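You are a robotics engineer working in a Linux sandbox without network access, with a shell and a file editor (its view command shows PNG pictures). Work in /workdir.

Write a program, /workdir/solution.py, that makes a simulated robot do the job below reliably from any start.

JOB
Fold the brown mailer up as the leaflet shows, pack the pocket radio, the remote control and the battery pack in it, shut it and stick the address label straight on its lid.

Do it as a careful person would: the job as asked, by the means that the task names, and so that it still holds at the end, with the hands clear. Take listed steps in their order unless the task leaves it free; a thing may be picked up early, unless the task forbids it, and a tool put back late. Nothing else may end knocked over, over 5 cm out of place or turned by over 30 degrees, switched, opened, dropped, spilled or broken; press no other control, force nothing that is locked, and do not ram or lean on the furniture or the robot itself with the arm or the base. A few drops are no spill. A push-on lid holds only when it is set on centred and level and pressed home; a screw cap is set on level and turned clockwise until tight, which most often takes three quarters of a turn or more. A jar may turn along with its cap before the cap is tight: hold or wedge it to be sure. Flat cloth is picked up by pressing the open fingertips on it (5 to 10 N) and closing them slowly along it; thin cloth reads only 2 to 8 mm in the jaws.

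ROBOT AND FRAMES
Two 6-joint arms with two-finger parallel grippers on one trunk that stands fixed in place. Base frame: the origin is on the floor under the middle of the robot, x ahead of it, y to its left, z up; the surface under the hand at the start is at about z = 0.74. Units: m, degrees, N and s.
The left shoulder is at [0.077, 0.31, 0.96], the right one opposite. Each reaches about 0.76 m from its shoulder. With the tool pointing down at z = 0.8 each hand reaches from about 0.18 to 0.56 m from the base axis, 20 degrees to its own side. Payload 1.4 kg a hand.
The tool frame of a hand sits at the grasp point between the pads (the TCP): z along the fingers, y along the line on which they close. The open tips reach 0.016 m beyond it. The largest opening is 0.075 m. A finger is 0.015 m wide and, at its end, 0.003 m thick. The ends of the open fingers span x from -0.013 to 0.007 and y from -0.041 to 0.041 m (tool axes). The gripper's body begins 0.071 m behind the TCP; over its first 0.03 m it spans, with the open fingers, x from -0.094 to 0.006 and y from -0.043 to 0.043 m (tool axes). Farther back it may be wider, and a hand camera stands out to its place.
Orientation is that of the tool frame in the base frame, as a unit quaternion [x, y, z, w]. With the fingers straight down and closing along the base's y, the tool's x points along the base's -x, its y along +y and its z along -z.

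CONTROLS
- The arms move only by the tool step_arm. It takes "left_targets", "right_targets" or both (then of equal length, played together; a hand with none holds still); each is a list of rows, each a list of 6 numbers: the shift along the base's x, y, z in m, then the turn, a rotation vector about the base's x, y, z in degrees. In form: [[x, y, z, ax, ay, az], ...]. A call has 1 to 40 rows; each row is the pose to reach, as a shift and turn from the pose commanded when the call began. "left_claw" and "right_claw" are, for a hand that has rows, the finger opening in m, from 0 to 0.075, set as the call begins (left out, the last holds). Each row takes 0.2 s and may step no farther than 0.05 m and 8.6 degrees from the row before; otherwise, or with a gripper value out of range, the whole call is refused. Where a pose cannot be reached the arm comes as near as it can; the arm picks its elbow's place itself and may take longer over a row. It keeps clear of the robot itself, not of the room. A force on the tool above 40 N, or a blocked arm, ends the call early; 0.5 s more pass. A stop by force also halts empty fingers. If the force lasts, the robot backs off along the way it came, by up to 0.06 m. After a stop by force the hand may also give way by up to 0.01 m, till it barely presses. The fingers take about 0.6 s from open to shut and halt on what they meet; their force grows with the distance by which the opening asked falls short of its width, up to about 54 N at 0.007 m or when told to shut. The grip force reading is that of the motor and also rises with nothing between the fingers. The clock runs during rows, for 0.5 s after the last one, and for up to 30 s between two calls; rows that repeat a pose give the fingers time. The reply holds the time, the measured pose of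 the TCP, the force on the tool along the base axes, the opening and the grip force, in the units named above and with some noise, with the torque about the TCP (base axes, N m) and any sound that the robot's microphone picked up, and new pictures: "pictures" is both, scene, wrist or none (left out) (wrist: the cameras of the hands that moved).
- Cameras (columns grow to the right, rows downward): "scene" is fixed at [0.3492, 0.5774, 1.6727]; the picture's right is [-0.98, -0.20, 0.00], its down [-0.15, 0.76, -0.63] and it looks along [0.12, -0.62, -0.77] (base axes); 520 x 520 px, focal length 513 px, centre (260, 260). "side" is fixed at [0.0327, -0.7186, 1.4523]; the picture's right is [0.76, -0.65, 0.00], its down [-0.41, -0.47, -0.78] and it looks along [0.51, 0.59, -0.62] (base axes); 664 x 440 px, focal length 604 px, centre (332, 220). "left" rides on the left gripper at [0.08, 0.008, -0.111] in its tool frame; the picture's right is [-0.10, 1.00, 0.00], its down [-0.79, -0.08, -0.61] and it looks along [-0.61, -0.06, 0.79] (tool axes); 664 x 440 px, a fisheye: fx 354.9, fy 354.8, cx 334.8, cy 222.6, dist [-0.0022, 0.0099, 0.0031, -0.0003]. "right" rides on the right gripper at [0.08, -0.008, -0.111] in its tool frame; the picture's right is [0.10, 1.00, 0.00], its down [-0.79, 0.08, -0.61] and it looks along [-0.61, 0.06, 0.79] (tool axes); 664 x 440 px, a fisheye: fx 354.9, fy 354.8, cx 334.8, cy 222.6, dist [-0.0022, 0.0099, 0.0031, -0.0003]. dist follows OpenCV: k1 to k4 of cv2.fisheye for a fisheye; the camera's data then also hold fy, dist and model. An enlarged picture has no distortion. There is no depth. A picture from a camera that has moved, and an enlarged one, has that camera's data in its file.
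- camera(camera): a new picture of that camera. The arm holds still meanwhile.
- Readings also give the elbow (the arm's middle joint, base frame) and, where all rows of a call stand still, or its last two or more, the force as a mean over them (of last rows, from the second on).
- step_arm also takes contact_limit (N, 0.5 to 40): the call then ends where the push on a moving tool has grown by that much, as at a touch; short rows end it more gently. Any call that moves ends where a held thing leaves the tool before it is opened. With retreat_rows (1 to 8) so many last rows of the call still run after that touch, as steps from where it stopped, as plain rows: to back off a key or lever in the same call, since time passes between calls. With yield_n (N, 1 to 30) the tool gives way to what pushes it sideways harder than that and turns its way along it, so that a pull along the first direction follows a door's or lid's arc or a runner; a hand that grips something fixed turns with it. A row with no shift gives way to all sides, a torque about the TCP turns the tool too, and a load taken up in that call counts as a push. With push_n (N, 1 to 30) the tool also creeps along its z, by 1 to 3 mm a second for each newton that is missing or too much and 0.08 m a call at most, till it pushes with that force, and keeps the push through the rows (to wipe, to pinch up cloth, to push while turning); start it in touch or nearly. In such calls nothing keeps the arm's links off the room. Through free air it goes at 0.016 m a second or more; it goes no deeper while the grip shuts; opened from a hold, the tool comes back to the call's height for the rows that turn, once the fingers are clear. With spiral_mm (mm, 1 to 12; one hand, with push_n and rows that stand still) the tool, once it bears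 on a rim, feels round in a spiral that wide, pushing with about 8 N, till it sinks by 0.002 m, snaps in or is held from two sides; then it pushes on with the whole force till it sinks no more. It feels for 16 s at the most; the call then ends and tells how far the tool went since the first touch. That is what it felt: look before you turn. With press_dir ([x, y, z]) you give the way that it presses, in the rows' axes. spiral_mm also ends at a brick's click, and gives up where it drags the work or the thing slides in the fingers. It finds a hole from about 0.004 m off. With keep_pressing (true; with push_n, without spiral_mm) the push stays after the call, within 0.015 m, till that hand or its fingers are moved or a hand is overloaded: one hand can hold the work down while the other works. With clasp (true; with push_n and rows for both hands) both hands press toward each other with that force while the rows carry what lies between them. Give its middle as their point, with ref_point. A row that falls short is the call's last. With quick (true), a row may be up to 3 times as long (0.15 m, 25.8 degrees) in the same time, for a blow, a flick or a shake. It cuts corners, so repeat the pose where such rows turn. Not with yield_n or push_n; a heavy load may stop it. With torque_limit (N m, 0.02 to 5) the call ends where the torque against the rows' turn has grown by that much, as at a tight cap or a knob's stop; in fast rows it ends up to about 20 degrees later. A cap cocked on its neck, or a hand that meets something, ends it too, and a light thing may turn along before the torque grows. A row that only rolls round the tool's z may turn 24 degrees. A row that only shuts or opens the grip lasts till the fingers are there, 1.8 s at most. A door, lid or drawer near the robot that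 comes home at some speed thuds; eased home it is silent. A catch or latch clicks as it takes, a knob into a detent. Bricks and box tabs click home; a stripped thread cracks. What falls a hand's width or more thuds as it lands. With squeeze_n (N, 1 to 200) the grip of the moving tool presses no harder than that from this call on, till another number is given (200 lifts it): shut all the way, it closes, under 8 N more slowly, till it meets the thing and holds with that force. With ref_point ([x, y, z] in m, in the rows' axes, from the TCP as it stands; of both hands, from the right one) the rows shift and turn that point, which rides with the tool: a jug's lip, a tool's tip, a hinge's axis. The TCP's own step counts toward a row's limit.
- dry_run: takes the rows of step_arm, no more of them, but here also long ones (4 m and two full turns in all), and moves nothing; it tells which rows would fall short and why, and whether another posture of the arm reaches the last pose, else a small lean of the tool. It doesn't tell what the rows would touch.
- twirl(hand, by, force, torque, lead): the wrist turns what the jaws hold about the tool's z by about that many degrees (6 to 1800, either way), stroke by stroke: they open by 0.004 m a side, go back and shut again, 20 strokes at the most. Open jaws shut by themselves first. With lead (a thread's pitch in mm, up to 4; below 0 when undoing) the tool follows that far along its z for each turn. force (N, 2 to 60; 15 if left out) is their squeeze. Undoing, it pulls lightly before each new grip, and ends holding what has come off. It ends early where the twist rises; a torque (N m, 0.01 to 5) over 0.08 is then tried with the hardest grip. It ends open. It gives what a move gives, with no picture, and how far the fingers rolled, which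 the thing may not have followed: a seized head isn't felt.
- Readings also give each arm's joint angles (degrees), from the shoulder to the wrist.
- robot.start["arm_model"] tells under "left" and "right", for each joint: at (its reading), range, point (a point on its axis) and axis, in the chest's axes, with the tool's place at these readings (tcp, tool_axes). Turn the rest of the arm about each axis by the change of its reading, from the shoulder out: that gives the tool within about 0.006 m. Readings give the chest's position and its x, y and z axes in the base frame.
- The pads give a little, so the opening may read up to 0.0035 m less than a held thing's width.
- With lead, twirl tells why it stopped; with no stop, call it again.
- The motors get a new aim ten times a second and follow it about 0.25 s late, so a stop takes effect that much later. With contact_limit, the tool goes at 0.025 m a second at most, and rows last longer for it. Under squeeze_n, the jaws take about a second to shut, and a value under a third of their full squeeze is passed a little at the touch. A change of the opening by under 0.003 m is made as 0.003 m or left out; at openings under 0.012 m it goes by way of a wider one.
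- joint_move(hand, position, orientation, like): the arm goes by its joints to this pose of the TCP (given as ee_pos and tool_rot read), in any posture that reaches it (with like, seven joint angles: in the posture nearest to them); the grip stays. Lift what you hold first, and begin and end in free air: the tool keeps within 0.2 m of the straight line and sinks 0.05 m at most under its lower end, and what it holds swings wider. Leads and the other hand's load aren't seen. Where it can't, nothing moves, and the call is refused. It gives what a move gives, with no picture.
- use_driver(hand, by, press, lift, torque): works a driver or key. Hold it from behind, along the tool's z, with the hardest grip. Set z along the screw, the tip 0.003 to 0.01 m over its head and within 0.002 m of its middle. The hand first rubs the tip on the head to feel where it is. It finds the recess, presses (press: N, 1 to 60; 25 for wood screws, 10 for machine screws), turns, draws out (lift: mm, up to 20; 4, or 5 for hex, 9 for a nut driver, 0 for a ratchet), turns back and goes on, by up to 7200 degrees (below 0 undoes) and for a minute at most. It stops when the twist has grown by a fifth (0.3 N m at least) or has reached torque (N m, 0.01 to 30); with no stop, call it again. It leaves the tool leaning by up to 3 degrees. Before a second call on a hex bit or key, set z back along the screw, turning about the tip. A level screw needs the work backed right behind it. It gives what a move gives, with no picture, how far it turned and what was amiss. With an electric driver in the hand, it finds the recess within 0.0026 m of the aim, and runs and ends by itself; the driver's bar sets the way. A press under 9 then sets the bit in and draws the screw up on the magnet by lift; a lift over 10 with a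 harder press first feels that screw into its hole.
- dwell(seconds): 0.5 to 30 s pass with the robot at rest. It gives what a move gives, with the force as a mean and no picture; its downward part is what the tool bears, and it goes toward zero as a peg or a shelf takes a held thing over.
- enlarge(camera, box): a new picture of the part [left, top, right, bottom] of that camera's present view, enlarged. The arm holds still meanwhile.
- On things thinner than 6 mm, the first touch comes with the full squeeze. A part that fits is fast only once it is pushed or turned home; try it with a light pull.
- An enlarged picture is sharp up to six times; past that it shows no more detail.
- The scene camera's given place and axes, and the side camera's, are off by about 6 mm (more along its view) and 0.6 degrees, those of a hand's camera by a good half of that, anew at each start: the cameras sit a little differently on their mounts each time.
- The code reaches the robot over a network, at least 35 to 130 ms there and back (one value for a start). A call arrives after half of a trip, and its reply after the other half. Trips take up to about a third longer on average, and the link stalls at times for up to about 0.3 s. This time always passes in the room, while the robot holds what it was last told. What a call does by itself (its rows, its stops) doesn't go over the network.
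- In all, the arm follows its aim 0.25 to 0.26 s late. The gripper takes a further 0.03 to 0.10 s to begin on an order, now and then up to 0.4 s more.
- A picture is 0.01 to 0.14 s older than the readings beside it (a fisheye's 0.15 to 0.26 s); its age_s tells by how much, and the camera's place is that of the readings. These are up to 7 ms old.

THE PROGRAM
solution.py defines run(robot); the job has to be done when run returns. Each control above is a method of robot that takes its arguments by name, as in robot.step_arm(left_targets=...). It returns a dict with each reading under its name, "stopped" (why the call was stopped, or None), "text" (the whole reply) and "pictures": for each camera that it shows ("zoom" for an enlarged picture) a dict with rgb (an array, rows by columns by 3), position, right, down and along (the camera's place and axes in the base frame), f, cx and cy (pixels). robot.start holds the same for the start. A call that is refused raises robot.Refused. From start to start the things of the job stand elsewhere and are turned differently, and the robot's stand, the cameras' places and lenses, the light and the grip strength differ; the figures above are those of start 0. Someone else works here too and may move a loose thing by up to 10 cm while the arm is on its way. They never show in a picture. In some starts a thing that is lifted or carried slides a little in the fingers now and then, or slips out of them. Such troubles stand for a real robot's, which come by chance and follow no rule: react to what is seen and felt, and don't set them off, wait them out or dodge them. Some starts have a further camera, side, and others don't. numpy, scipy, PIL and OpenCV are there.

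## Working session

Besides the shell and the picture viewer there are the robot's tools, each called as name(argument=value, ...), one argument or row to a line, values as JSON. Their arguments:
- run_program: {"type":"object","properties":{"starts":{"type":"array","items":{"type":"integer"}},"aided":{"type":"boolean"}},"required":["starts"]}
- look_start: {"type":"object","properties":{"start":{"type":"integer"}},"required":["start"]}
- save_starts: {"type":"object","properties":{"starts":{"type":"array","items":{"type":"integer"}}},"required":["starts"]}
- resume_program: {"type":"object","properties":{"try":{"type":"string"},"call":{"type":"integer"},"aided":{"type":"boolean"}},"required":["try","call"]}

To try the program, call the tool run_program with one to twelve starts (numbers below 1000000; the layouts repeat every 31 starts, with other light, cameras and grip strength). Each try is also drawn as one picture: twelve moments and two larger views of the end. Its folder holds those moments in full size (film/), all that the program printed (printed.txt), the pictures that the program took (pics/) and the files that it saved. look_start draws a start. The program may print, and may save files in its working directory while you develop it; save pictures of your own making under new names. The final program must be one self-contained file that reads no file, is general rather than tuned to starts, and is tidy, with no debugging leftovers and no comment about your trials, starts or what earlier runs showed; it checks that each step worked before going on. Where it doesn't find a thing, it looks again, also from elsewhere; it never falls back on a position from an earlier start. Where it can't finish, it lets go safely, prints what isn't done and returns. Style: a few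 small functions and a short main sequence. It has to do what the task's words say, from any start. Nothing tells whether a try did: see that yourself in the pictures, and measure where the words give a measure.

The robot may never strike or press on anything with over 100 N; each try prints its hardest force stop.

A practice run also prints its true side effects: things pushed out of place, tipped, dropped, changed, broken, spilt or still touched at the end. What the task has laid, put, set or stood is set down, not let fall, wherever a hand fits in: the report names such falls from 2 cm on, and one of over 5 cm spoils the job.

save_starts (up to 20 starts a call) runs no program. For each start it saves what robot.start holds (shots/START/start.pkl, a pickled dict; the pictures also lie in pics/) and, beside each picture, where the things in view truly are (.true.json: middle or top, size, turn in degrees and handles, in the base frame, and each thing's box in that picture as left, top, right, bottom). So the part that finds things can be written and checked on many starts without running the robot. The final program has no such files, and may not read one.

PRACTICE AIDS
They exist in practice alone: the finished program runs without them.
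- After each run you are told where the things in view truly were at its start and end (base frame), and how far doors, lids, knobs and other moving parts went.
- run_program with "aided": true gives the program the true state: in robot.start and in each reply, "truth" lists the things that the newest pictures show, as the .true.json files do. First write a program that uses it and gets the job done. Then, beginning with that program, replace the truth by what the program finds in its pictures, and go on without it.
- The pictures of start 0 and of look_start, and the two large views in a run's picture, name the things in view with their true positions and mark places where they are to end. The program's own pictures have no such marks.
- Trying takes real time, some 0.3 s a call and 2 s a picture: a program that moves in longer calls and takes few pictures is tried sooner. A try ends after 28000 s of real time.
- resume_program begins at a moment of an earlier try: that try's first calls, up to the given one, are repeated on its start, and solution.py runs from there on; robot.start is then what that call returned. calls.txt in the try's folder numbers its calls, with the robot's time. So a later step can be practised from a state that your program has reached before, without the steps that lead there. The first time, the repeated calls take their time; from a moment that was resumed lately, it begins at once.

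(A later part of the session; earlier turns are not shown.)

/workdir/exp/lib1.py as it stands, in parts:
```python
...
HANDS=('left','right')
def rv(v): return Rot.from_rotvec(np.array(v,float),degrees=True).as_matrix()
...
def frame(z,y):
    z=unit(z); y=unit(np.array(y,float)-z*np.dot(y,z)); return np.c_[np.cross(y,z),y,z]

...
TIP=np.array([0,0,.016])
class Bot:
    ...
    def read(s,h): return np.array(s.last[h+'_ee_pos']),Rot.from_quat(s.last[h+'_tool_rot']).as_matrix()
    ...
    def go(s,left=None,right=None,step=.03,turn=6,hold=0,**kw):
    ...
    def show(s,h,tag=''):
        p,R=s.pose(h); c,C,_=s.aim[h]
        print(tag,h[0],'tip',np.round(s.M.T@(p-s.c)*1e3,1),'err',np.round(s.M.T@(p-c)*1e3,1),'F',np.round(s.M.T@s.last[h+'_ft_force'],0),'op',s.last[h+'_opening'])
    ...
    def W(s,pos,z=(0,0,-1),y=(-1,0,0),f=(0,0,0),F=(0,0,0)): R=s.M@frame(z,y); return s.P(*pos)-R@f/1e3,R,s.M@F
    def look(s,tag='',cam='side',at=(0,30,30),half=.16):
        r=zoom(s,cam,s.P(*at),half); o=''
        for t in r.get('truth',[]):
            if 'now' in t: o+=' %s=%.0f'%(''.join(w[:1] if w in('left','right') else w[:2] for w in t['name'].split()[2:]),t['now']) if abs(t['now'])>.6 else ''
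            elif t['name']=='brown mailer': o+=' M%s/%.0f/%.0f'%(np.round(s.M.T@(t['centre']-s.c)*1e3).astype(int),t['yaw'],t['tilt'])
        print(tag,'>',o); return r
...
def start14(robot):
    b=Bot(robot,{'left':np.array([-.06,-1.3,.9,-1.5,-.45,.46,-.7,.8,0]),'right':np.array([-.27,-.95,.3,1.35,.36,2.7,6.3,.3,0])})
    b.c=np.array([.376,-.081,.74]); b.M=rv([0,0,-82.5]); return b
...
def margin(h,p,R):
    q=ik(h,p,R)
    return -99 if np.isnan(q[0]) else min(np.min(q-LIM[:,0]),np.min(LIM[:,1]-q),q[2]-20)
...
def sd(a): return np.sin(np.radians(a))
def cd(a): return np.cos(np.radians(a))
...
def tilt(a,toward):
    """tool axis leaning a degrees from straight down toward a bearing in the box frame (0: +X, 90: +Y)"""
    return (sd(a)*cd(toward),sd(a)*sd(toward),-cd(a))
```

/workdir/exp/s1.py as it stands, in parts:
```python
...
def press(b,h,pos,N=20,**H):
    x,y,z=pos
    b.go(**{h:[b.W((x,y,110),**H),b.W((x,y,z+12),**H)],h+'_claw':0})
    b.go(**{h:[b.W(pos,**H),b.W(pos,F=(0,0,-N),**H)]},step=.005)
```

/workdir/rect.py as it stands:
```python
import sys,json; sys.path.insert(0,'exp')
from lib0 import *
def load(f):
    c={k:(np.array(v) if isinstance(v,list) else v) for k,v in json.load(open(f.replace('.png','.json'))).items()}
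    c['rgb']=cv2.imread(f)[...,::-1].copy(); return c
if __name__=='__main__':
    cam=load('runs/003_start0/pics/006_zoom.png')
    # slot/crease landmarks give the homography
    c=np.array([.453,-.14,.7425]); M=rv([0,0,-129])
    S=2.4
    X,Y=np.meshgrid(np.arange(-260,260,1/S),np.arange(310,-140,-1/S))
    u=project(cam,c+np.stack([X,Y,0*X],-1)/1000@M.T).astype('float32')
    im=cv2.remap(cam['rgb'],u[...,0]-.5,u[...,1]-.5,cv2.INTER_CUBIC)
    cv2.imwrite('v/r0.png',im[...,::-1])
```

```bash
cd /workdir; ls; cat mk; wc -l exp/*.py
```

```text
O.pkl
cal.py
cal2.py
dry.py
exp
geo.py
mk
mont.py
pics
rect.py
runs
shots
solution.py
start0
summ.py
t.py
top.py
v
#!/bin/bash
cd /workdir; cat exp/lib1.py exp/s1.py exp/$1.py > solution.py; python3 dry.py ${2:-14} 2>&1 | tail -4 | cut -c1-250
   17 exp/e1.py
   20 exp/e2.py
   16 exp/e3.py
   14 exp/e4.py
   13 exp/e5.py
   81 exp/lib0.py
  132 exp/lib1.py
   61 exp/model.py
   13 exp/s1.py
  367 total
```

```bash
cd /workdir; cat exp/lib1.py exp/s1.py exp/e5.py
```

```text
import numpy as np, cv2, pickle, time
from scipy.spatial.transform import Rotation as Rot, Slerp
np.set_printoptions(precision=4,suppress=True,linewidth=160)
HANDS=('left','right')
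def rv(v): return Rot.from_rotvec(np.array(v,float),degrees=True).as_matrix()
def unit(v): v=np.array(v,float); return v/np.linalg.norm(v)
DOWN=np.diag([-1.,1,-1])
def frame(z,y):
    z=unit(z); y=unit(np.array(y,float)-z*np.dot(y,z)); return np.c_[np.cross(y,z),y,z]

LAG=np.array([.25,.65,.45,.4,.35,.3]); SAG=np.array([0,.9,0,2.6,0,0])
def torques(q):
    s=lambda a:np.sin(np.radians(a)); pit=q[1]+q[2]+q[3]
    t4=s(pit)*(.07+.1*s(q[4])); t3=t4+s(q[1]+q[2]-13.76)*.45
    return np.array([0,t3+s(q[1])*.75,t3,t4,0,0])
KP=np.array([80,80,80,20,12,10.])
TIP=np.array([0,0,.016])
class Bot:
    def __init__(s,robot,cal):
        s.r=robot; s.last=dict(robot.start); s.cal=cal; s.log=[]; s.n=0
        s.cmd={h:s.read(h) for h in HANDS}; s.lag={h:np.zeros(6) for h in HANDS}
        s.aim={h:(*s.pose(h),np.zeros(3)) for h in HANDS}
    def read(s,h): return np.array(s.last[h+'_ee_pos']),Rot.from_quat(s.last[h+'_tool_rot']).as_matrix()
    def pose(s,h):
        q=ik(h,*s.read(h)); p,R=fk(h,q+s.cal[h][:6]+SAG*torques(q)); return p+R@TIP+s.cal[h][6:9]/1e3,R
    def joints(s,h,p,R):
        q=ik(h,p-R@TIP-s.cal[h][6:9]/1e3,R)-s.cal[h][:6]; return q-SAG*torques(q)
    def rows(s,h,way,step,turn):
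        p,R,F=s.aim[h]; out=[]
        for q,Q,G in way:
            w=Rot.from_matrix(Q@R.T).as_rotvec(degrees=True)
            n=int(max(1,np.ceil(max(np.linalg.norm(q-p)/step,np.linalg.norm(w)/turn,np.linalg.norm(G-F)/4)-1e-6)))
            out+=[(p+(q-p)*k/n,rv(w*k/n)@R,F+(G-F)*k/n) for k in range(1,n+1)]
            p,R,F=q,Q,G
        return out
    def go(s,left=None,right=None,step=.03,turn=6,hold=0,**kw):
        P={h:s.rows(h,w,step,turn) for h,w in (('left',left),('right',right)) if w is not None}
        n=max(len(v) for v in P.values())+hold; C={}
        for h in P:
            P[h]+= [P[h][-1]]*(n-len(P[h])); C[h]=[]; q0=s.joints(h,*s.aim[h][:2])
            for w in P[h]:
                q=s.joints(h,*w[:2])
                if not (np.all(q>LIM[:,0]+1) and np.all(q<LIM[:,1]-1)): raise RuntimeError(f'reach {h} {np.round(s.M.T@(w[0]-s.c)*1e3)} {q}')
                s.lag[h]=np.clip(s.lag[h]+3*(q-q0),-LAG,LAG); q0=q
                dq=np.degrees(jac(h,q).T@np.r_[w[2],np.cross(w[1]@TIP,w[2])]/KP) if w[2].any() else 0
                C[h].append(fk(h,q+s.lag[h]+dq))
        for a in range(0,n,40):
            k=dict(kw)
            if a+40<n: k.pop('pictures',None)
            for h in P:
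                p,R=s.cmd[h]
                k[h+'_targets']=[[*map(float,q-p),*map(float,Rot.from_matrix(Q@R.T).as_rotvec(degrees=True))] for q,Q in C[h][a:a+40]]
                s.cmd[h]=C[h][a:a+40][-1]; s.aim[h]=P[h][a:a+40][-1]
            r=s.r.step_arm(**k); s.last.update(r); s.n+=1; s.log.append((dict(s.cmd),{k:v for k,v in r.items() if k!='pictures'}))
            for k in r:
                if 'reach' in k or 'sound' in k or 'hear' in k or 'click' in k: print('  !',k,r[k])
            if r['stopped']:
                print('STOP',r['stopped'])
                for h in P: s.cmd[h]=s.read(h); s.aim[h]=(*s.pose(h),np.zeros(3))
                break
        return r
    def show(s,h,tag=''):
        p,R=s.pose(h); c,C,_=s.aim[h]
        print(tag,h[0],'tip',np.round(s.M.T@(p-s.c)*1e3,1),'err',np.round(s.M.T@(p-c)*1e3,1),'F',np.round(s.M.T@s.last[h+'_ft_force'],0),'op',s.last[h+'_opening'])
    def P(s,x,y,z): return s.c+s.M@[x,y,z]/1e3
    def W(s,pos,z=(0,0,-1),y=(-1,0,0),f=(0,0,0),F=(0,0,0)): R=s.M@frame(z,y); return s.P(*pos)-R@f/1e3,R,s.M@F
    def look(s,tag='',cam='side',at=(0,30,30),half=.16):
        r=zoom(s,cam,s.P(*at),half); o=''
        for t in r.get('truth',[]):
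            if 'now' in t: o+=' %s=%.0f'%(''.join(w[:1] if w in('left','right') else w[:2] for w in t['name'].split()[2:]),t['now']) if abs(t['now'])>.6 else ''
            elif t['name']=='brown mailer': o+=' M%s/%.0f/%.0f'%(np.round(s.M.T@(t['centre']-s.c)*1e3).astype(int),t['yaw'],t['tilt'])
        print(tag,'>',o); return r
    def locate(s,cam='side'):
        A=[];B=[]
        K={'':(0,0),'front wall':(0,-54),'back wall':(0,54),'right outer wall':(98.3,0),'left outer wall':(-98.3,0)}
        for c in ('side','scene'):
            for t in zoom(s,c,s.P(0,0,0),.16).get('truth',[]):
                n=t['name'][13:]
                if t['name'].startswith('brown mailer') and n in K: A.append(K[n]); B.append((t.get('pivot') or t['centre'])[:2])
        if len(set(A))<2: print('locate failed'); return
        A=np.array(A)@[1,1j]/1e3; B=np.array(B)@[1,1j]; a=np.angle(((B-B.mean())*np.conj(A-A.mean())).sum()); c=B.mean()-np.exp(1j*a)*A.mean()
        s.c=np.array([c.real,c.imag,.74]); s.M=rv([0,0,np.degrees(a)]); print('at',s.c[:2],round(np.degrees(a),1))
def start14(robot):
    b=Bot(robot,{'left':np.array([-.06,-1.3,.9,-1.5,-.45,.46,-.7,.8,0]),'right':np.array([-.27,-.95,.3,1.35,.36,2.7,6.3,.3,0])})
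    b.c=np.array([.376,-.081,.74]); b.M=rv([0,0,-82.5]); return b
def project(cam,P):
    d=np.asarray(P,float)-cam['position']; x,y,z=d@cam['right'],d@cam['down'],d@cam['along']
    if 'dist' in cam:
        r=np.hypot(x,y)+1e-12; t=np.arctan2(r,z); k=cam['dist']; t=t*(1+k[0]*t**2+k[1]*t**4+k[2]*t**6+k[3]*t**8)
        return np.stack([cam['f']*t*x/r+cam['cx'],cam['fy']*t*y/r+cam['cy']],-1)
    return np.stack([cam['f']*x/z+cam['cx'],cam['f']*y/z+cam['cy']],-1)
def zoom(b,name,P,half):
    cam=b.r.start['pictures'][name]; u=project(cam,P); H,W=cam['rgb'].shape[:2]
    w=half*cam['f']/np.dot(np.array(P)-cam['position'],cam['along']); hw=w*W/H
    box=[int(max(0,u[0]-hw)),int(max(0,u[1]-w)),int(min(W,u[0]+hw)),int(min(H,u[1]+w))]
    return b.r.enlarge(camera=name,box=box)
LIM=np.array([[-148,173],[-88,118],[2,175],[-88,88],[2,178],[-118,118.]])
def ik(h,p,R):
    """joint angles (6) for a tool pose; nan where out of reach"""
    sg=1 if h=='right' else -1
    W=np.array(p)+R@[-.0444,0,-.1662]-[.06,-sg*.3,.96]
    az=np.arctan2(W[1],W[0]); e=np.array([np.cos(az),np.sin(az),0]); n=np.array([-e[1],e[0],0]); z=R[:,2]
    pitch=np.arctan2(z@e,z[2])%(2*np.pi); d=np.array([np.sin(pitch),np.cos(pitch)])
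    a,c=np.array([W@e-.02,W[2]])-.0739*d
    L=np.hypot(a,c); k=(L*L-.264**2-.2522**2)/(2*.264*.2522)
    if abs(k)>1: return np.full(6,np.nan)
    el=np.arccos(k); q2=np.arctan2(a,c)-np.arctan2(.2522*np.sin(el),.264+.2522*k)
    q2,q3=np.degrees(q2),np.degrees(el)+13.76
    a5=-np.cos(pitch)*e+np.sin(pitch)*np.array([0,0,1.]); y0=np.cross(a5,z)
    return np.array([sg*np.degrees(az),q2,q3,np.degrees(pitch)-q2-q3,90+-sg*np.degrees(np.arcsin(z@n)),sg*np.degrees(np.arctan2(-R[:,1]@np.cross(z,y0),R[:,1]@y0))*-1])
def margin(h,p,R):
    q=ik(h,p,R)
    return -99 if np.isnan(q[0]) else min(np.min(q-LIM[:,0]),np.min(LIM[:,1]-q),q[2]-20)
def fk(h,q):
    sg=1 if h=='right' else -1
    R=rv([0,0,sg*q[0]]); p=np.array([.06,-sg*.3,.96])+R@[.02,0,0]
    for a,L in ((q[1],.264),(q[2]-13.76,.2522),(q[3]+13.76,.0739)):
        R=R@rv([0,a,0]); p=p+R[:,2]*L
    R=R@rv([sg*(q[4]-90),0,0])@rv([0,0,sg*q[5]])
    return p+R@[.0444,0,.1662],R

def sd(a): return np.sin(np.radians(a))
def cd(a): return np.cos(np.radians(a))
def jac(h,q):
    p,R=fk(h,q); J=np.zeros((6,6))
    for j in range(6):
        a,A=fk(h,q+np.eye(6)[j]*.01); J[:3,j]=(a-p)/np.radians(.01); J[3:,j]=Rot.from_matrix(A@R.T).as_rotvec()/np.radians(.01)
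    return J

def tilt(a,toward):
    """tool axis leaning a degrees from straight down toward a bearing in the box frame (0: +X, 90: +Y)"""
    return (sd(a)*cd(toward),sd(a)*sd(toward),-cd(a))
def drag(b,c,yaw):
    W=b.W; HL=dict(z=tilt(20,50)); HR=dict(z=tilt(20,130))
    b.go(left=[W((-120,0,120),**HL)],right=[W((120,0,120),**HR)],left_claw=0,right_claw=0)
    b.go(left=[W((-120,0,15),**HL)],right=[W((120,0,15),**HR)])
    b.go(left=[W((-120,0,2),**HL),W((-120,0,2),F=(0,0,-6),**HL)],right=[W((120,0,2),**HR),W((120,0,2),F=(0,0,-6),**HR)],step=.005)
    b.c=np.array([*c,.74]); b.M=rv([0,0,yaw])
    b.go(left=[W((-120,0,2),F=(0,0,-6),**HL)],right=[W((120,0,2),F=(0,0,-6),**HR)],step=.006,hold=1); b.show('left'); b.show('right')
    b.go(left=[W((-120,0,2),**HL),W((-120,0,100),**HL)],right=[W((120,0,2),**HR),W((120,0,100),**HR)])
    b.locate()
def press(b,h,pos,N=20,**H):
    x,y,z=pos
    b.go(**{h:[b.W((x,y,110),**H),b.W((x,y,z+12),**H)],h+'_claw':0})
    b.go(**{h:[b.W(pos,**H),b.W(pos,F=(0,0,-N),**H)]},step=.005)
def run(robot):
    b=start14(robot); W=b.W
    drag(b,(.33,-.095),-90)
    press(b,'left',(-70,12,2),z=tilt(35,0),y=(0,-1,0))
    H=dict(z=tilt(45,115),y=(0,1,0))
    b.go(right=[W((60,-150,90),**H),W((60,-140,-12),**H),W((60,-108,-14),**H)]); b.show('right'); b.look()
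    arc=lambda t,r=54,d=4:(60,-54-r*cd(t)-d*sd(t),1.3+r*sd(t)-d*cd(t))
    t0=0
    for t in (60,90,110,125,140):
        b.go(right=[W(arc(u),**H) for u in np.arange(t0,t+1,5)],step=.008); b.show('right',t); b.look()
        t0=t-45
        b.go(right=[W(arc(u),**H) for u in np.arange(t,t0-1,-5)],step=.008); b.look('rest')
    robot.dwell(seconds=10); b.look('later')
```

```bash
cd /workdir; cat exp/model.py; cat dry.py; cat cal2.py
```

```text
def _mirror(P): return [(-x,y) for x,y in P[::-1]]
_ear=[(95,57),(142,57.5),(145,60),(145,104),(120,119),(95,120)]
_right={
 'fear':('front',(95,0),(0,-1),[(x,-y) for x,y in _ear[::-1]]),
 'bear':('back',(95,0),(0,-1),_ear),
 'outer':('base',(98.3,0),(0,-1),[(98.3,-55),(166.3,-55),(166.3,55),(98.3,55)]),
 'top':('outer',(166.3,0),(0,-1),[(166.3,-51.5),(173.1,-51.5),(173.1,51.5),(166.3,51.5)]),
 'inner':('top',(173.1,0),(0,-1),[(173.1,-51.5),(240,-48.5),(240,48.5),(173.1,51.5)]),
 'wing':('lid',(87.3,0),(0,-1),[(87.3,125),(104,128.5),(120,138),(135,151.5),(147,168),(147,199),(87.3,219.5)])}
PANELS={
 'base':(None,(0,0),(1,0),[(-98.3,-54),(98.3,-54),(98.3,54),(-98.3,54)]),
 'front':('base',(0,-54),(-1,0),[(-95,-121.5),(-10,-121.5),(-7,-114.5),(0,-111.5),(7,-114.5),(10,-121.5),(95,-121.5),(95,-54),(-95,-54)]),
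 'back':('base',(0,54),(1,0),[(-95,54),(95,54),(95,122.2),(-95,122.2)]),
 'lid':('back',(0,122.2),(1,0),[(-87.3,122.2),(87.3,122.2),(87.3,227.4),(-87.3,227.4)]),
 'flap':('lid',(0,227.4),(1,0),[(-83,227.4),(83,227.4),(83,271),(80.5,280),(74,286.5),(65,289),(-65,289),(-74,286.5),(-80.5,280),(-83,271)])}
for _n,(_p,(_x,_y),(_a,_b),_P) in _right.items():
    PANELS[_n+'R']=(_p if _p in PANELS else _p+'R',(_x,_y),(_a,_b),_P)
    PANELS[_n+'L']=(_p if _p in PANELS else _p+'L',(-_x,_y),(_a,-_b),_mirror(_P))
def panel_frames(ang):
    F={}
    for n,(par,pt,ax,_) in PANELS.items():
        R=rv(np.array([*ax,0])*ang.get(n,0)); c=np.array([*pt,0])/1000
        P,t=F[par] if par else (np.eye(3),np.zeros(3))
        F[n]=(P@R,t+P@(c-R@c))
    return F
def flat_outline(step=5):
    pts=[];nrm=[]
    polys=[np.array(v[3],np.float32) for v in PANELS.values()]
    for P in polys:
        for a,b in zip(P,np.roll(P,-1,0)):
            L=np.linalg.norm(b-a); t=(b-a)/L; n=np.array([t[1],-t[0]]); k=max(1,int(L/step))
            for i in range(k):
                p=a+(b-a)*(i+.5)/k
                if all(cv2.pointPolygonTest(Q,tuple(map(float,p+n*d)),False)<0 for Q in polys for d in (2,7)): pts.append([*p,1.3]); nrm.append([*n,0])
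    return np.array(pts)/1000,np.array(nrm)
def brownness(rgb):
    f=cv2.GaussianBlur(rgb.astype(np.float32),(0,0),1.)
    return (f[...,0]-f[...,2])/(f.sum(-1)+30),f.mean(-1)
def sample(im,u):
    return cv2.remap(im,(u[...,0]-.5).astype(np.float32),(u[...,1]-.5).astype(np.float32),cv2.INTER_LINEAR,borderMode=cv2.BORDER_REPLICATE)
def fit_flat(cam,M,c,sig=(.08,.08,.08,.02,.02,.02),ranges=(40,25,15,8,5,3,3),piv=None):
    from scipy.optimize import least_squares
    P,N=flat_outline(); B,V=brownness(cam['rgb']); H,W=B.shape
    P=P@M.T+c; N=N@M.T; piv=c if piv is None else piv
    mv=lambda x,Q:(Q-piv)@Rot.from_rotvec(x[:3]).as_matrix().T+piv+x[3:]
    x=np.zeros(6)
    for k in ranges:
        u=project(cam,mv(x,P)); n=project(cam,mv(x,P+N*.001))-u
        t=project(cam,mv(x,P+np.cross(N,M[:,2])*.001))-u; t/=np.linalg.norm(t,axis=1)[:,None]
        n-=t*(n*t).sum(1)[:,None]; n/=np.linalg.norm(n,axis=1)[:,None]
        s=np.arange(-k-3,k+3.1,.5); U=u[:,None]+s[None,:,None]*n[:,None]
        b=sample(B,U); v=sample(V,U)
        g=b[:,:-12]-b[:,12:]; g2=b[:,4:-8]-b[:,8:-4]
        dark=np.minimum(v[:,:-12],v[:,12:])<.45*np.median(v)
        sc=np.where(dark|(g<.04),0,g+g2); j=np.argmax(sc*(1-.3*np.abs(s[6:-6])/k),1); d=s[6:-6][j]
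        e=u+d[:,None]*n
        ok=(sc[np.arange(len(j)),j]>.06)&(e[:,0]>3)&(e[:,0]<W-3)&(e[:,1]>3)&(e[:,1]<H-3)
        f=lambda x:np.r_[((project(cam,mv(x,P[ok]))-e[ok])*n[ok]).sum(1),x/sig*.5]
        x=least_squares(f,x,loss='cauchy',f_scale=max(.7,k/5),x_scale=sig).x
    res=f(x)[:-6]
    return x,mv(x,P),ok,res
"""offline dry run of solution.py with an ideal arm (reach / row-size check)"""
import sys,pickle,runpy,io,contextlib,numpy as np,os
from scipy.spatial.transform import Rotation as Rot
class R:
    Refused=RuntimeError
    def __init__(s,n):
        s.start=pickle.load(open(f'/workdir/shots/{n}/start.pkl','rb')); s.st={k:v for k,v in s.start.items() if k!='pictures'}; s.n=0
    def step_arm(s,**k):
        s.n+=1
        for h in('left','right'):
            if h+'_targets' in k:
                T=np.array([[0]*6]+k[h+'_targets']); d=np.linalg.norm(np.diff(T[:,:3],axis=0),axis=1).max()
                r=Rot.from_rotvec(T[:,3:],degrees=True); a=np.degrees((r[1:]*r[:-1].inv()).magnitude()).max()
                assert d<=.05 and a<=8.6,(d,a)
                s.st[h+'_ee_pos']=np.array(s.st[h+'_ee_pos'])+T[-1,:3]; s.st[h+'_tool_rot']=(r[-1]*Rot.from_quat(s.st[h+'_tool_rot'])).as_quat()
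        return dict(s.st,pictures=s.start['pictures'])
    def __getattr__(s,n):
        def f(**k): s.n+=1; return dict(s.st,pictures=dict(s.start['pictures'],zoom=s.start['pictures']['side']))
        return f
os.makedirs('/tmp/dry',exist_ok=True); os.chdir('/tmp/dry')
r=R(sys.argv[1] if len(sys.argv)>1 else 14)
with contextlib.redirect_stdout(io.StringIO()): runpy.run_path('/workdir/solution.py')['run'](r)
print('dry ok',r.n,'calls')
from rect import *
exec(open('exp/model.py').read())
from scipy.optimize import least_squares
O=pickle.load(open('O.pkl','rb'))
P0,N0=flat_outline()
def torques(q):
    s=lambda a:np.sin(np.radians(a)); pit=q[1]+q[2]+q[3]; c5=s(q[4])
    t5=-np.cos(np.radians(q[4]))*np.cos(np.radians(pit))*.1
    t4=s(pit)*(.07+.1*c5); t3=t4+s(q[1]+q[2]-13.76)*.45; t2=t3+s(q[1])*.75
    return np.array([0,t2,t3,t4,t5,0])
def run(h,mode,sub=None):
    Oh=[o for o in O if o['h']==h]
    def pose(x,o):
        q=o['q']+x[:6]
        if 'f' in mode: q=q+x[15:21]*torques(o['q'])
        if 'b' in mode: q=q+x[21:27]*np.tanh((o['q']-o['qc'])/.2)
        if 'g' in mode: q=q+x[27:33]*np.tanh(torques(o['q'])/.02)
        if 's' in mode: q=q+x[33:39]*(o['q']-[40,40,80,40,90,0])/100
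        return fk(h,q)
    def f(x,Os):
        out=[]
        M=rv([0,0,-82+x[14]]); P=P0@M.T+[.376+x[12]/1e3,-.081+x[13]/1e3,.7413]
        for o in Os:
            p,R=pose(x,o); C=R@rv(x[9:12])@o['mount'][1]
            cam=dict(o['cam'],position=p+R@(o['mount'][0]+x[6:9]/1e3),right=C[:,0],down=C[:,1],along=C[:,2])
            out.append((project(cam,P[o['ok']][::6])-o['uv'][o['ok']][::6]).ravel())
        return out
    sig=np.r_[[3]*6,[3]*3,[.4]*3,.5,.5,.4,[2]*24]
    Os=Oh if sub is None else Oh[:sub]
    x=least_squares(lambda x:np.r_[np.concatenate(f(x,Os))*.3,x/sig],np.zeros(39),loss='soft_l1').x
    e=[]
    for o in Oh:
        p,R=pose(x,o); C=R@rv(x[9:12])@o['mount'][1]; cp=p+R@(o['mount'][0]+x[6:9]/1e3)
        # tcp seen in the blank's frame: by model and by the picture
        M=rv([0,0,-82+x[14]]); a=M.T@(p-[.376+x[12]/1e3,-.081+x[13]/1e3,.7413])
        loc=C.T@(p-cp); C0=np.c_[o['cam']['right'],o['cam']['down'],o['cam']['along']]
        w=o['cam']['position']+C0@loc
        w=Rot.from_rotvec(o['x'][:3]).as_matrix().T@(w-o['p']-o['x'][3:])+o['p']
        e.append((rv([0,0,-82]).T@(w-[.376,-.081,.7413])-a)*1e3)
    e=np.array(e)
    print(h,mode,sub,'px',np.round(np.sqrt(np.mean(np.concatenate(f(x,Oh))**2)),2),'tcp rms',np.round(np.sqrt((e**2).mean(0)),1),'max',np.round(abs(e).max(0),1))
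    print('    dq',np.round(x[:6],2),'mount',np.round(x[6:12],1),np.round(x[12:15],1),*[ (m,np.round(x[15+6*'fbgs'.index(m):][:6],2)) for m in mode])
for h in HANDS:
    for m in ['','f','fb','fg','fs']: run(h,m)
    run(h,'',5)
```

View /workdir/shots/14/pics/000_side.png

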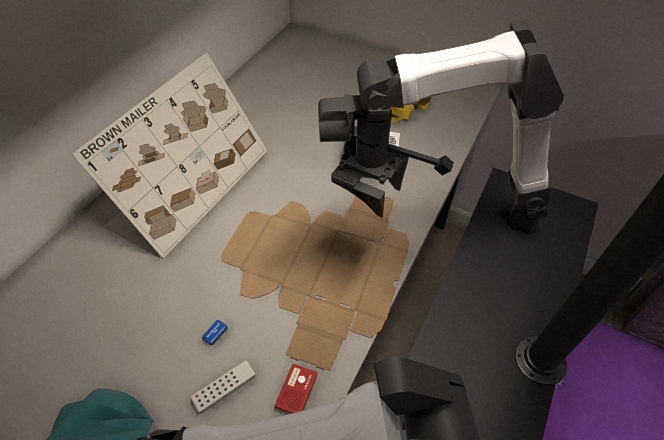

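```bash
cd /workdir; ls shots/14/pics v runs; cat shots/14/pics/000_side.true.json | python3 -c "
import json,sys
d=json.load(sys.stdin)
for t in (d if isinstance(d,list) else d.get('things',d)): print({k:v for k,v in t.items() if k!='box'})
" | cut -c1-330 | head -30
```

```text
runs:
003_start0
004_start2
005_start0
006_start14
007_start14
008_start14
009_start14
010_start14
011_start14
012_start14
013_start14
014_start14
015_start14

shots/14/pics:
000_left.json
000_left.png
000_left.true.json
000_right.json
000_right.png
000_right.true.json
000_scene.json
000_scene.png
000_scene.true.json
000_side.json
000_side.png
000_side.true.json

v:
a.png
b.png
r0.png
{'name': 'brown mailer', 'centre': [0.376, -0.081, 0.741], 'size': [0.196, 0.108, 0.003], 'yaw': -82.0, 'tilt': 0, 'foot_top_z': [0.74, 0.743]}
{'name': 'pocket radio', 'centre': [0.334, 0.216, 0.748], 'size': [0.09, 0.054, 0.016], 'yaw': -82.0, 'tilt': 0, 'foot_top_z': [0.74, 0.756]}
{'name': 'brown mailer inside', 'top': [0.38, -0.08, 0.743], 'size': [0.152, 0.081], 'yaw': -82.0}
{'name': 'remote control', 'centre': [0.462, 0.275, 0.748], 'size': [0.124, 0.038, 0.016], 'yaw': -116.0, 'tilt': 0, 'foot_top_z': [0.74, 0.755]}
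{'name': 'battery pack', 'centre': [0.545, 0.192, 0.748], 'size': [0.052, 0.03, 0.016], 'yaw': -96.0, 'tilt': 0, 'foot_top_z': [0.74, 0.755]}
{'name': 'address label', 'centre': [0.449, -0.428, 0.815], 'size': [0.1, 0.091, 0.0], 'yaw': -71.0, 'tilt': 0, 'foot_top_z': [0.814, 0.816]}
{'name': 'brown mailer front wall', 'centre': [0.289, -0.093, 0.741], 'moves': 'turns', 'axis': [-0.13, 0.99, 0.0], 'pivot': [0.322, -0.088, 0.741], 'now': 0.0, 'shut_open': [90.0, 0.0]}
{'name': 'brown mailer right front ear', 'centre': [0.306, -0.21, 0.741], 'handles': [[0.312, -0.228, 0.741]], 'moves': 'turns', 'axis': [-0.99, -0.13, 0.0], 'pivot': [0.3, -0.187, 0.741], 'now': -0.0, 'shut_open': [90.0, 0.0]}
{'name': 'brown mailer right outer wall', 'centre': [0.393, -0.212, 0.741], 'moves': 'turns', 'axis': [-0.99, -0.13, 0.0], 'pivot': [0.389, -0.178, 0.741], 'now': -0.0, 'shut_open': [90.0, 0.0]}
{'name': 'brown mailer left front ear', 'centre': [0.274, 0.025, 0.741], 'handles': [[0.275, 0.044, 0.741]], 'moves': 'turns', 'axis': [0.99, 0.13, 0.0], 'pivot': [0.275, 0.001, 0.741], 'now': -0.0, 'shut_open': [90.0, 0.0]}
{'name': 'brown mailer right wall top', 'centre': [0.398, -0.249, 0.741], 'moves': 'turns', 'axis': [-0.99, -0.13, 0.0], 'pivot': [0.398, -0.246, 0.741], 'now': 0.0, 'shut_open': [90.0, 0.0]}
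{'name': 'brown mailer back wall', 'centre': [0.463, -0.069, 0.741], 'moves': 'turns', 'axis': [0.13, -0.99, 0.0], 'pivot': [0.429, -0.074, 0.741], 'now': -0.0, 'shut_open': [90.0, 0.0]}
{'name': 'brown mailer left outer wall', 'centre': [0.358, 0.05, 0.741], 'moves': 'turns', 'axis': [0.99, 0.13, 0.0], 'pivot': [0.362, 0.016, 0.741], 'now': -0.0, 'shut_open': [90.0, 0.0]}
{'name': 'brown mailer right back ear', 'centre': [0.477, -0.187, 0.741], 'handles': [[0.476, -0.205, 0.741]], 'moves': 'turns', 'axis': [-0.99, -0.13, 0.0], 'pivot': [0.476, -0.163, 0.741], 'now': 0.0, 'shut_open': [90.0, 0.0]}
{'name': 'brown mailer right inner wall', 'centre': [0.403, -0.286, 0.741], 'handles': [[0.407, -0.311, 0.741]], 'moves': 'turns', 'axis': [-0.99, -0.13, 0.0], 'pivot': [0.399, -0.252, 0.741], 'now': 0.0, 'shut_open': [90.0, 0.0]}
{'name': 'brown mailer left wall top', 'centre': [0.353, 0.087, 0.741], 'moves': 'turns', 'axis': [0.99, 0.13, 0.0], 'pivot': [0.353, 0.084, 0.741], 'now': 0.0, 'shut_open': [90.0, 0.0]}
```

```bash
cd /workdir; sed -i 's/z=tilt(35,0),y=(0,-1,0))/z=tilt(35,0),y=(0,1,0))/' exp/e5.py; ./mk e5
```

```text
  File "/workdir/solution.py", line 43, in go
    if not (np.all(q>LIM[:,0]+1) and np.all(q<LIM[:,1]-1)): raise RuntimeError(f'reach {h} {np.round(s.M.T@(w[0]-s.c)*1e3)} {q}')
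                                                            ^^^^^^^^^^^^^^^^^^^^^^^^^^^^^^^^^^^^^^^^^^^^^^^^^^^^^^^^^^^^^^^^^^^^^
RuntimeError: reach right [ 81. -97.  94.] [ 10.8619 -44.6763 175.2312  13.3278  74.0006  74.3581]
```

```bash
cd /workdir; cat > /tmp/q.py <<'E'
exec(open('/workdir/exp/lib1.py').read())
M=rv([0,0,-90]); c=np.array([.33,-.095,.74])
for a in (25,35,45):
  for be in (90,110,130,150):
    o=[]
    for pos in ((60,-150,60),(60,-140,-12),(60,-108,-14),(60,-54,55),(60,-20,35)):
        R=M@frame(tilt(a,be),(0,1,0)); o.append(round(margin('right',c+M@pos/1e3-R@TIP,R)))
    print(a,be,o)
E
python3 /tmp/q.py
```

```text
25 90 [-37, -32, -19, -5, 0]
25 110 [-29, -24, -12, -1, 4]
25 130 [-16, -12, -4, 5, 8]
25 150 [-3, -7, 0, 11, 13]
35 90 [-51, -45, -27, -8, -2]
35 110 [-42, -35, -18, -4, 1]
35 130 [-20, -63, -23, 0, 6]
35 150 [-11, -14, -3, 8, 13]
45 90 [-55, -61, -37, -11, -2]
45 110 [-61, -52, -54, -10, -3]
45 130 [-74, -141, -163, -8, 1]
45 150 [-99, -34, -8, 3, 11]
```

```bash
cd /workdir; cat exp/e4.py; cat > /tmp/q.py <<'E'
exec(open('/workdir/exp/lib1.py').read())
M=rv([0,0,-82.5]); c=np.array([.376,-.081,.74])
for h in HANDS:
 for a,p in ((15,0),(15,20),(15,-20),(25,0),(25,20),(25,-20)):
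  for sy in (1,-1):
    o=[]
    for pos in ((40,-125,30),(40,-122,0),(40,-100,45),(40,-54,55),(40,-20,35)):
        R=M@rv([a,0,0])@rv([0,p,0])@frame((0,0,-1),(0,sy,0)); o.append(round(margin(h,c+M@pos/1e3-R@TIP+M@[0,.02,0],R)))
    print(h,a,p,sy,o)
E
python3 /tmp/q.py
```

```text
def run(robot):
    b=start14(robot); W=b.W
    HL=dict(z=(-.1,.1,-.85),y=(-1,0,0))
    b.go(right=[W((60,0,150),**HL)],left=[W((-160,80,150),z=(.3,.2,-1))],right_claw=0,left_claw=.04)
    b.go(right=[W((60,0,20),**HL)]); b.go(right=[W((60,0,2),**HL),W((60,0,2),F=(0,0,-18),**HL)],step=.005); b.show('right')
    for a,op,N in ((12,40,6),(25,40,6),(12,40,11),(25,40,11)):
        H=dict(z=(sd(a),0,-cd(a)),y=(-1,0,0),f=(0,op/2,0))
        b.go(left=[W((-160,80,40),**H)],left_claw=op/1e3); b.go(left=[W((-155,80,0),F=(0,0,-2),**H)],step=.008)
        b.go(left=[W((-140,80,0),F=(0,0,-2),**H),W((-143,80,0),F=(N,0,-3),**H)],step=.004); b.show('left',(a,op,N))
        for t in (6,12,20,30,45):
            b.go(left=[W((-95-48*cd(t),80,48*sd(t)),F=(N*cd(t),0,-N*sd(t)),**H)],step=.003); b.show('left',t)
            b.look(at=(-130,80,10),half=.06,cam='scene')
        b.go(left=[W((-160,80,60),**H)]); b.look(at=(-130,80,10),half=.08,cam='scene')
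    pickle.dump(b.log,open('log.pkl','wb'))
left 15 0 1 [25, 28, 21, -1, -99]
left 15 0 -1 [-46, -46, -43, -38, -34]
left 15 20 1 [-99, -99, -99, -99, -99]
left 15 20 -1 [-54, -54, -52, -99, -99]
left 15 -20 1 [66, 69, 63, 59, 56]
left 15 -20 -1 [-39, -39, -36, -31, -27]
left 25 0 1 [30, 34, 28, 21, 14]
left 25 0 -1 [-50, -49, -46, -40, -36]
left 25 20 1 [-99, -99, -99, -99, -99]
left 25 20 -1 [-61, -61, -58, -53, -49]
left 25 -20 1 [69, 69, 70, 67, 64]
left 25 -20 -1 [-39, -38, -35, -29, -26]
right 15 0 1 [3, 3, 6, 9, 11]
right 15 0 -1 [35, 34, 41, 50, 57]
right 15 20 1 [17, 17, 20, 21, 22]
right 15 20 -1 [22, 21, 29, 39, 46]
right 15 -20 1 [-15, -14, -11, -5, -2]
right 15 -20 -1 [53, 52, 51, 48, 50]
right 25 0 1 [1, 1, 4, 8, 11]
right 25 0 -1 [28, 27, 32, 41, 46]
right 25 20 1 [8, 9, 14, 21, 22]
right 25 20 -1 [13, 13, 19, 29, 35]
right 25 -20 1 [-20, -20, -15, -8, -4]
right 25 -20 -1 [47, 47, 51, 57, 57]
```

```bash
cd /workdir; cat >> exp/s1.py <<'E'
def ori(roll,pitch,y):
    """box-frame axes: start straight down with closing axis y, pitch about y's line, then lean along it"""
    R=frame((0,0,-1),y); R=R@rv([roll,0,0])@rv([0,pitch,0]); return dict(z=R[:,2],y=R[:,1])
E
cat > exp/e5.py <<'E'
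def run(robot):
    b=start14(robot); W=b.W
    HL=dict(z=tilt(40,0),y=(0,1,0))
    R=rv([15,0,0])@rv([0,20,0])@frame((0,0,-1),(0,-1,0))
    H=dict(z=R[:,2],y=R[:,1],f=(0,20,0))
    b.go(right=[W((40,-140,120),**H)],right_claw=.04)
    press(b,'left',(-5,18,2),**HL)
    arc=lambda t,r=54,d=4,X=40:(X,-54-r*cd(t)-d*sd(t),1.3+r*sd(t)-d*cd(t))
    b.go(right=[W((40,-136,30),**H)]); b.go(right=[W((40,-133,1),F=(0,0,-2),**H)],step=.006)
    N=18
    b.go(right=[W((40,-120,1),F=(0,0,-2),**H),W((40,-121.5,1),F=(0,N,-3),**H)],step=.004); b.show('right'); b.look(at=(20,-80,20),half=.1)
    for t in (8,20,40):
        b.go(right=[W((40,-54-67.5*cd(t),1+67.5*sd(t)),F=(0,N*cd(t),-N*sd(t)),**H)],step=.003); b.show('right',t); b.look(at=(20,-80,20),half=.1)
    b.go(right=[W((40,-54-67.5*cd(t),1+67.5*sd(t)),**H),W(arc(45,r=58,d=2),**H)],step=.005); b.look()
    b.go(left=[W((-5,18,2),**HL),W((-5,18,20),**HL),W((-70,18,14),**HL)]); b.go(left=[W((-70,18,2),**HL),W((-70,18,2),F=(0,0,-20),**HL)],step=.005)
    t0=45
    for t in (70,90,110,125,140):
        b.go(right=[W(arc(u,r=56,d=2,X=55),**H) for u in np.arange(t0,t+1,5)],step=.008); b.show('right',t); b.look()
        t0=t-45
        b.go(right=[W(arc(u,r=56,d=2,X=55),**H) for u in np.arange(t,t0-1,-5)],step=.008); b.look('rest')
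    robot.dwell(seconds=10); b.look('later')
E
./mk e5
```

```text
dry ok 39 calls
```

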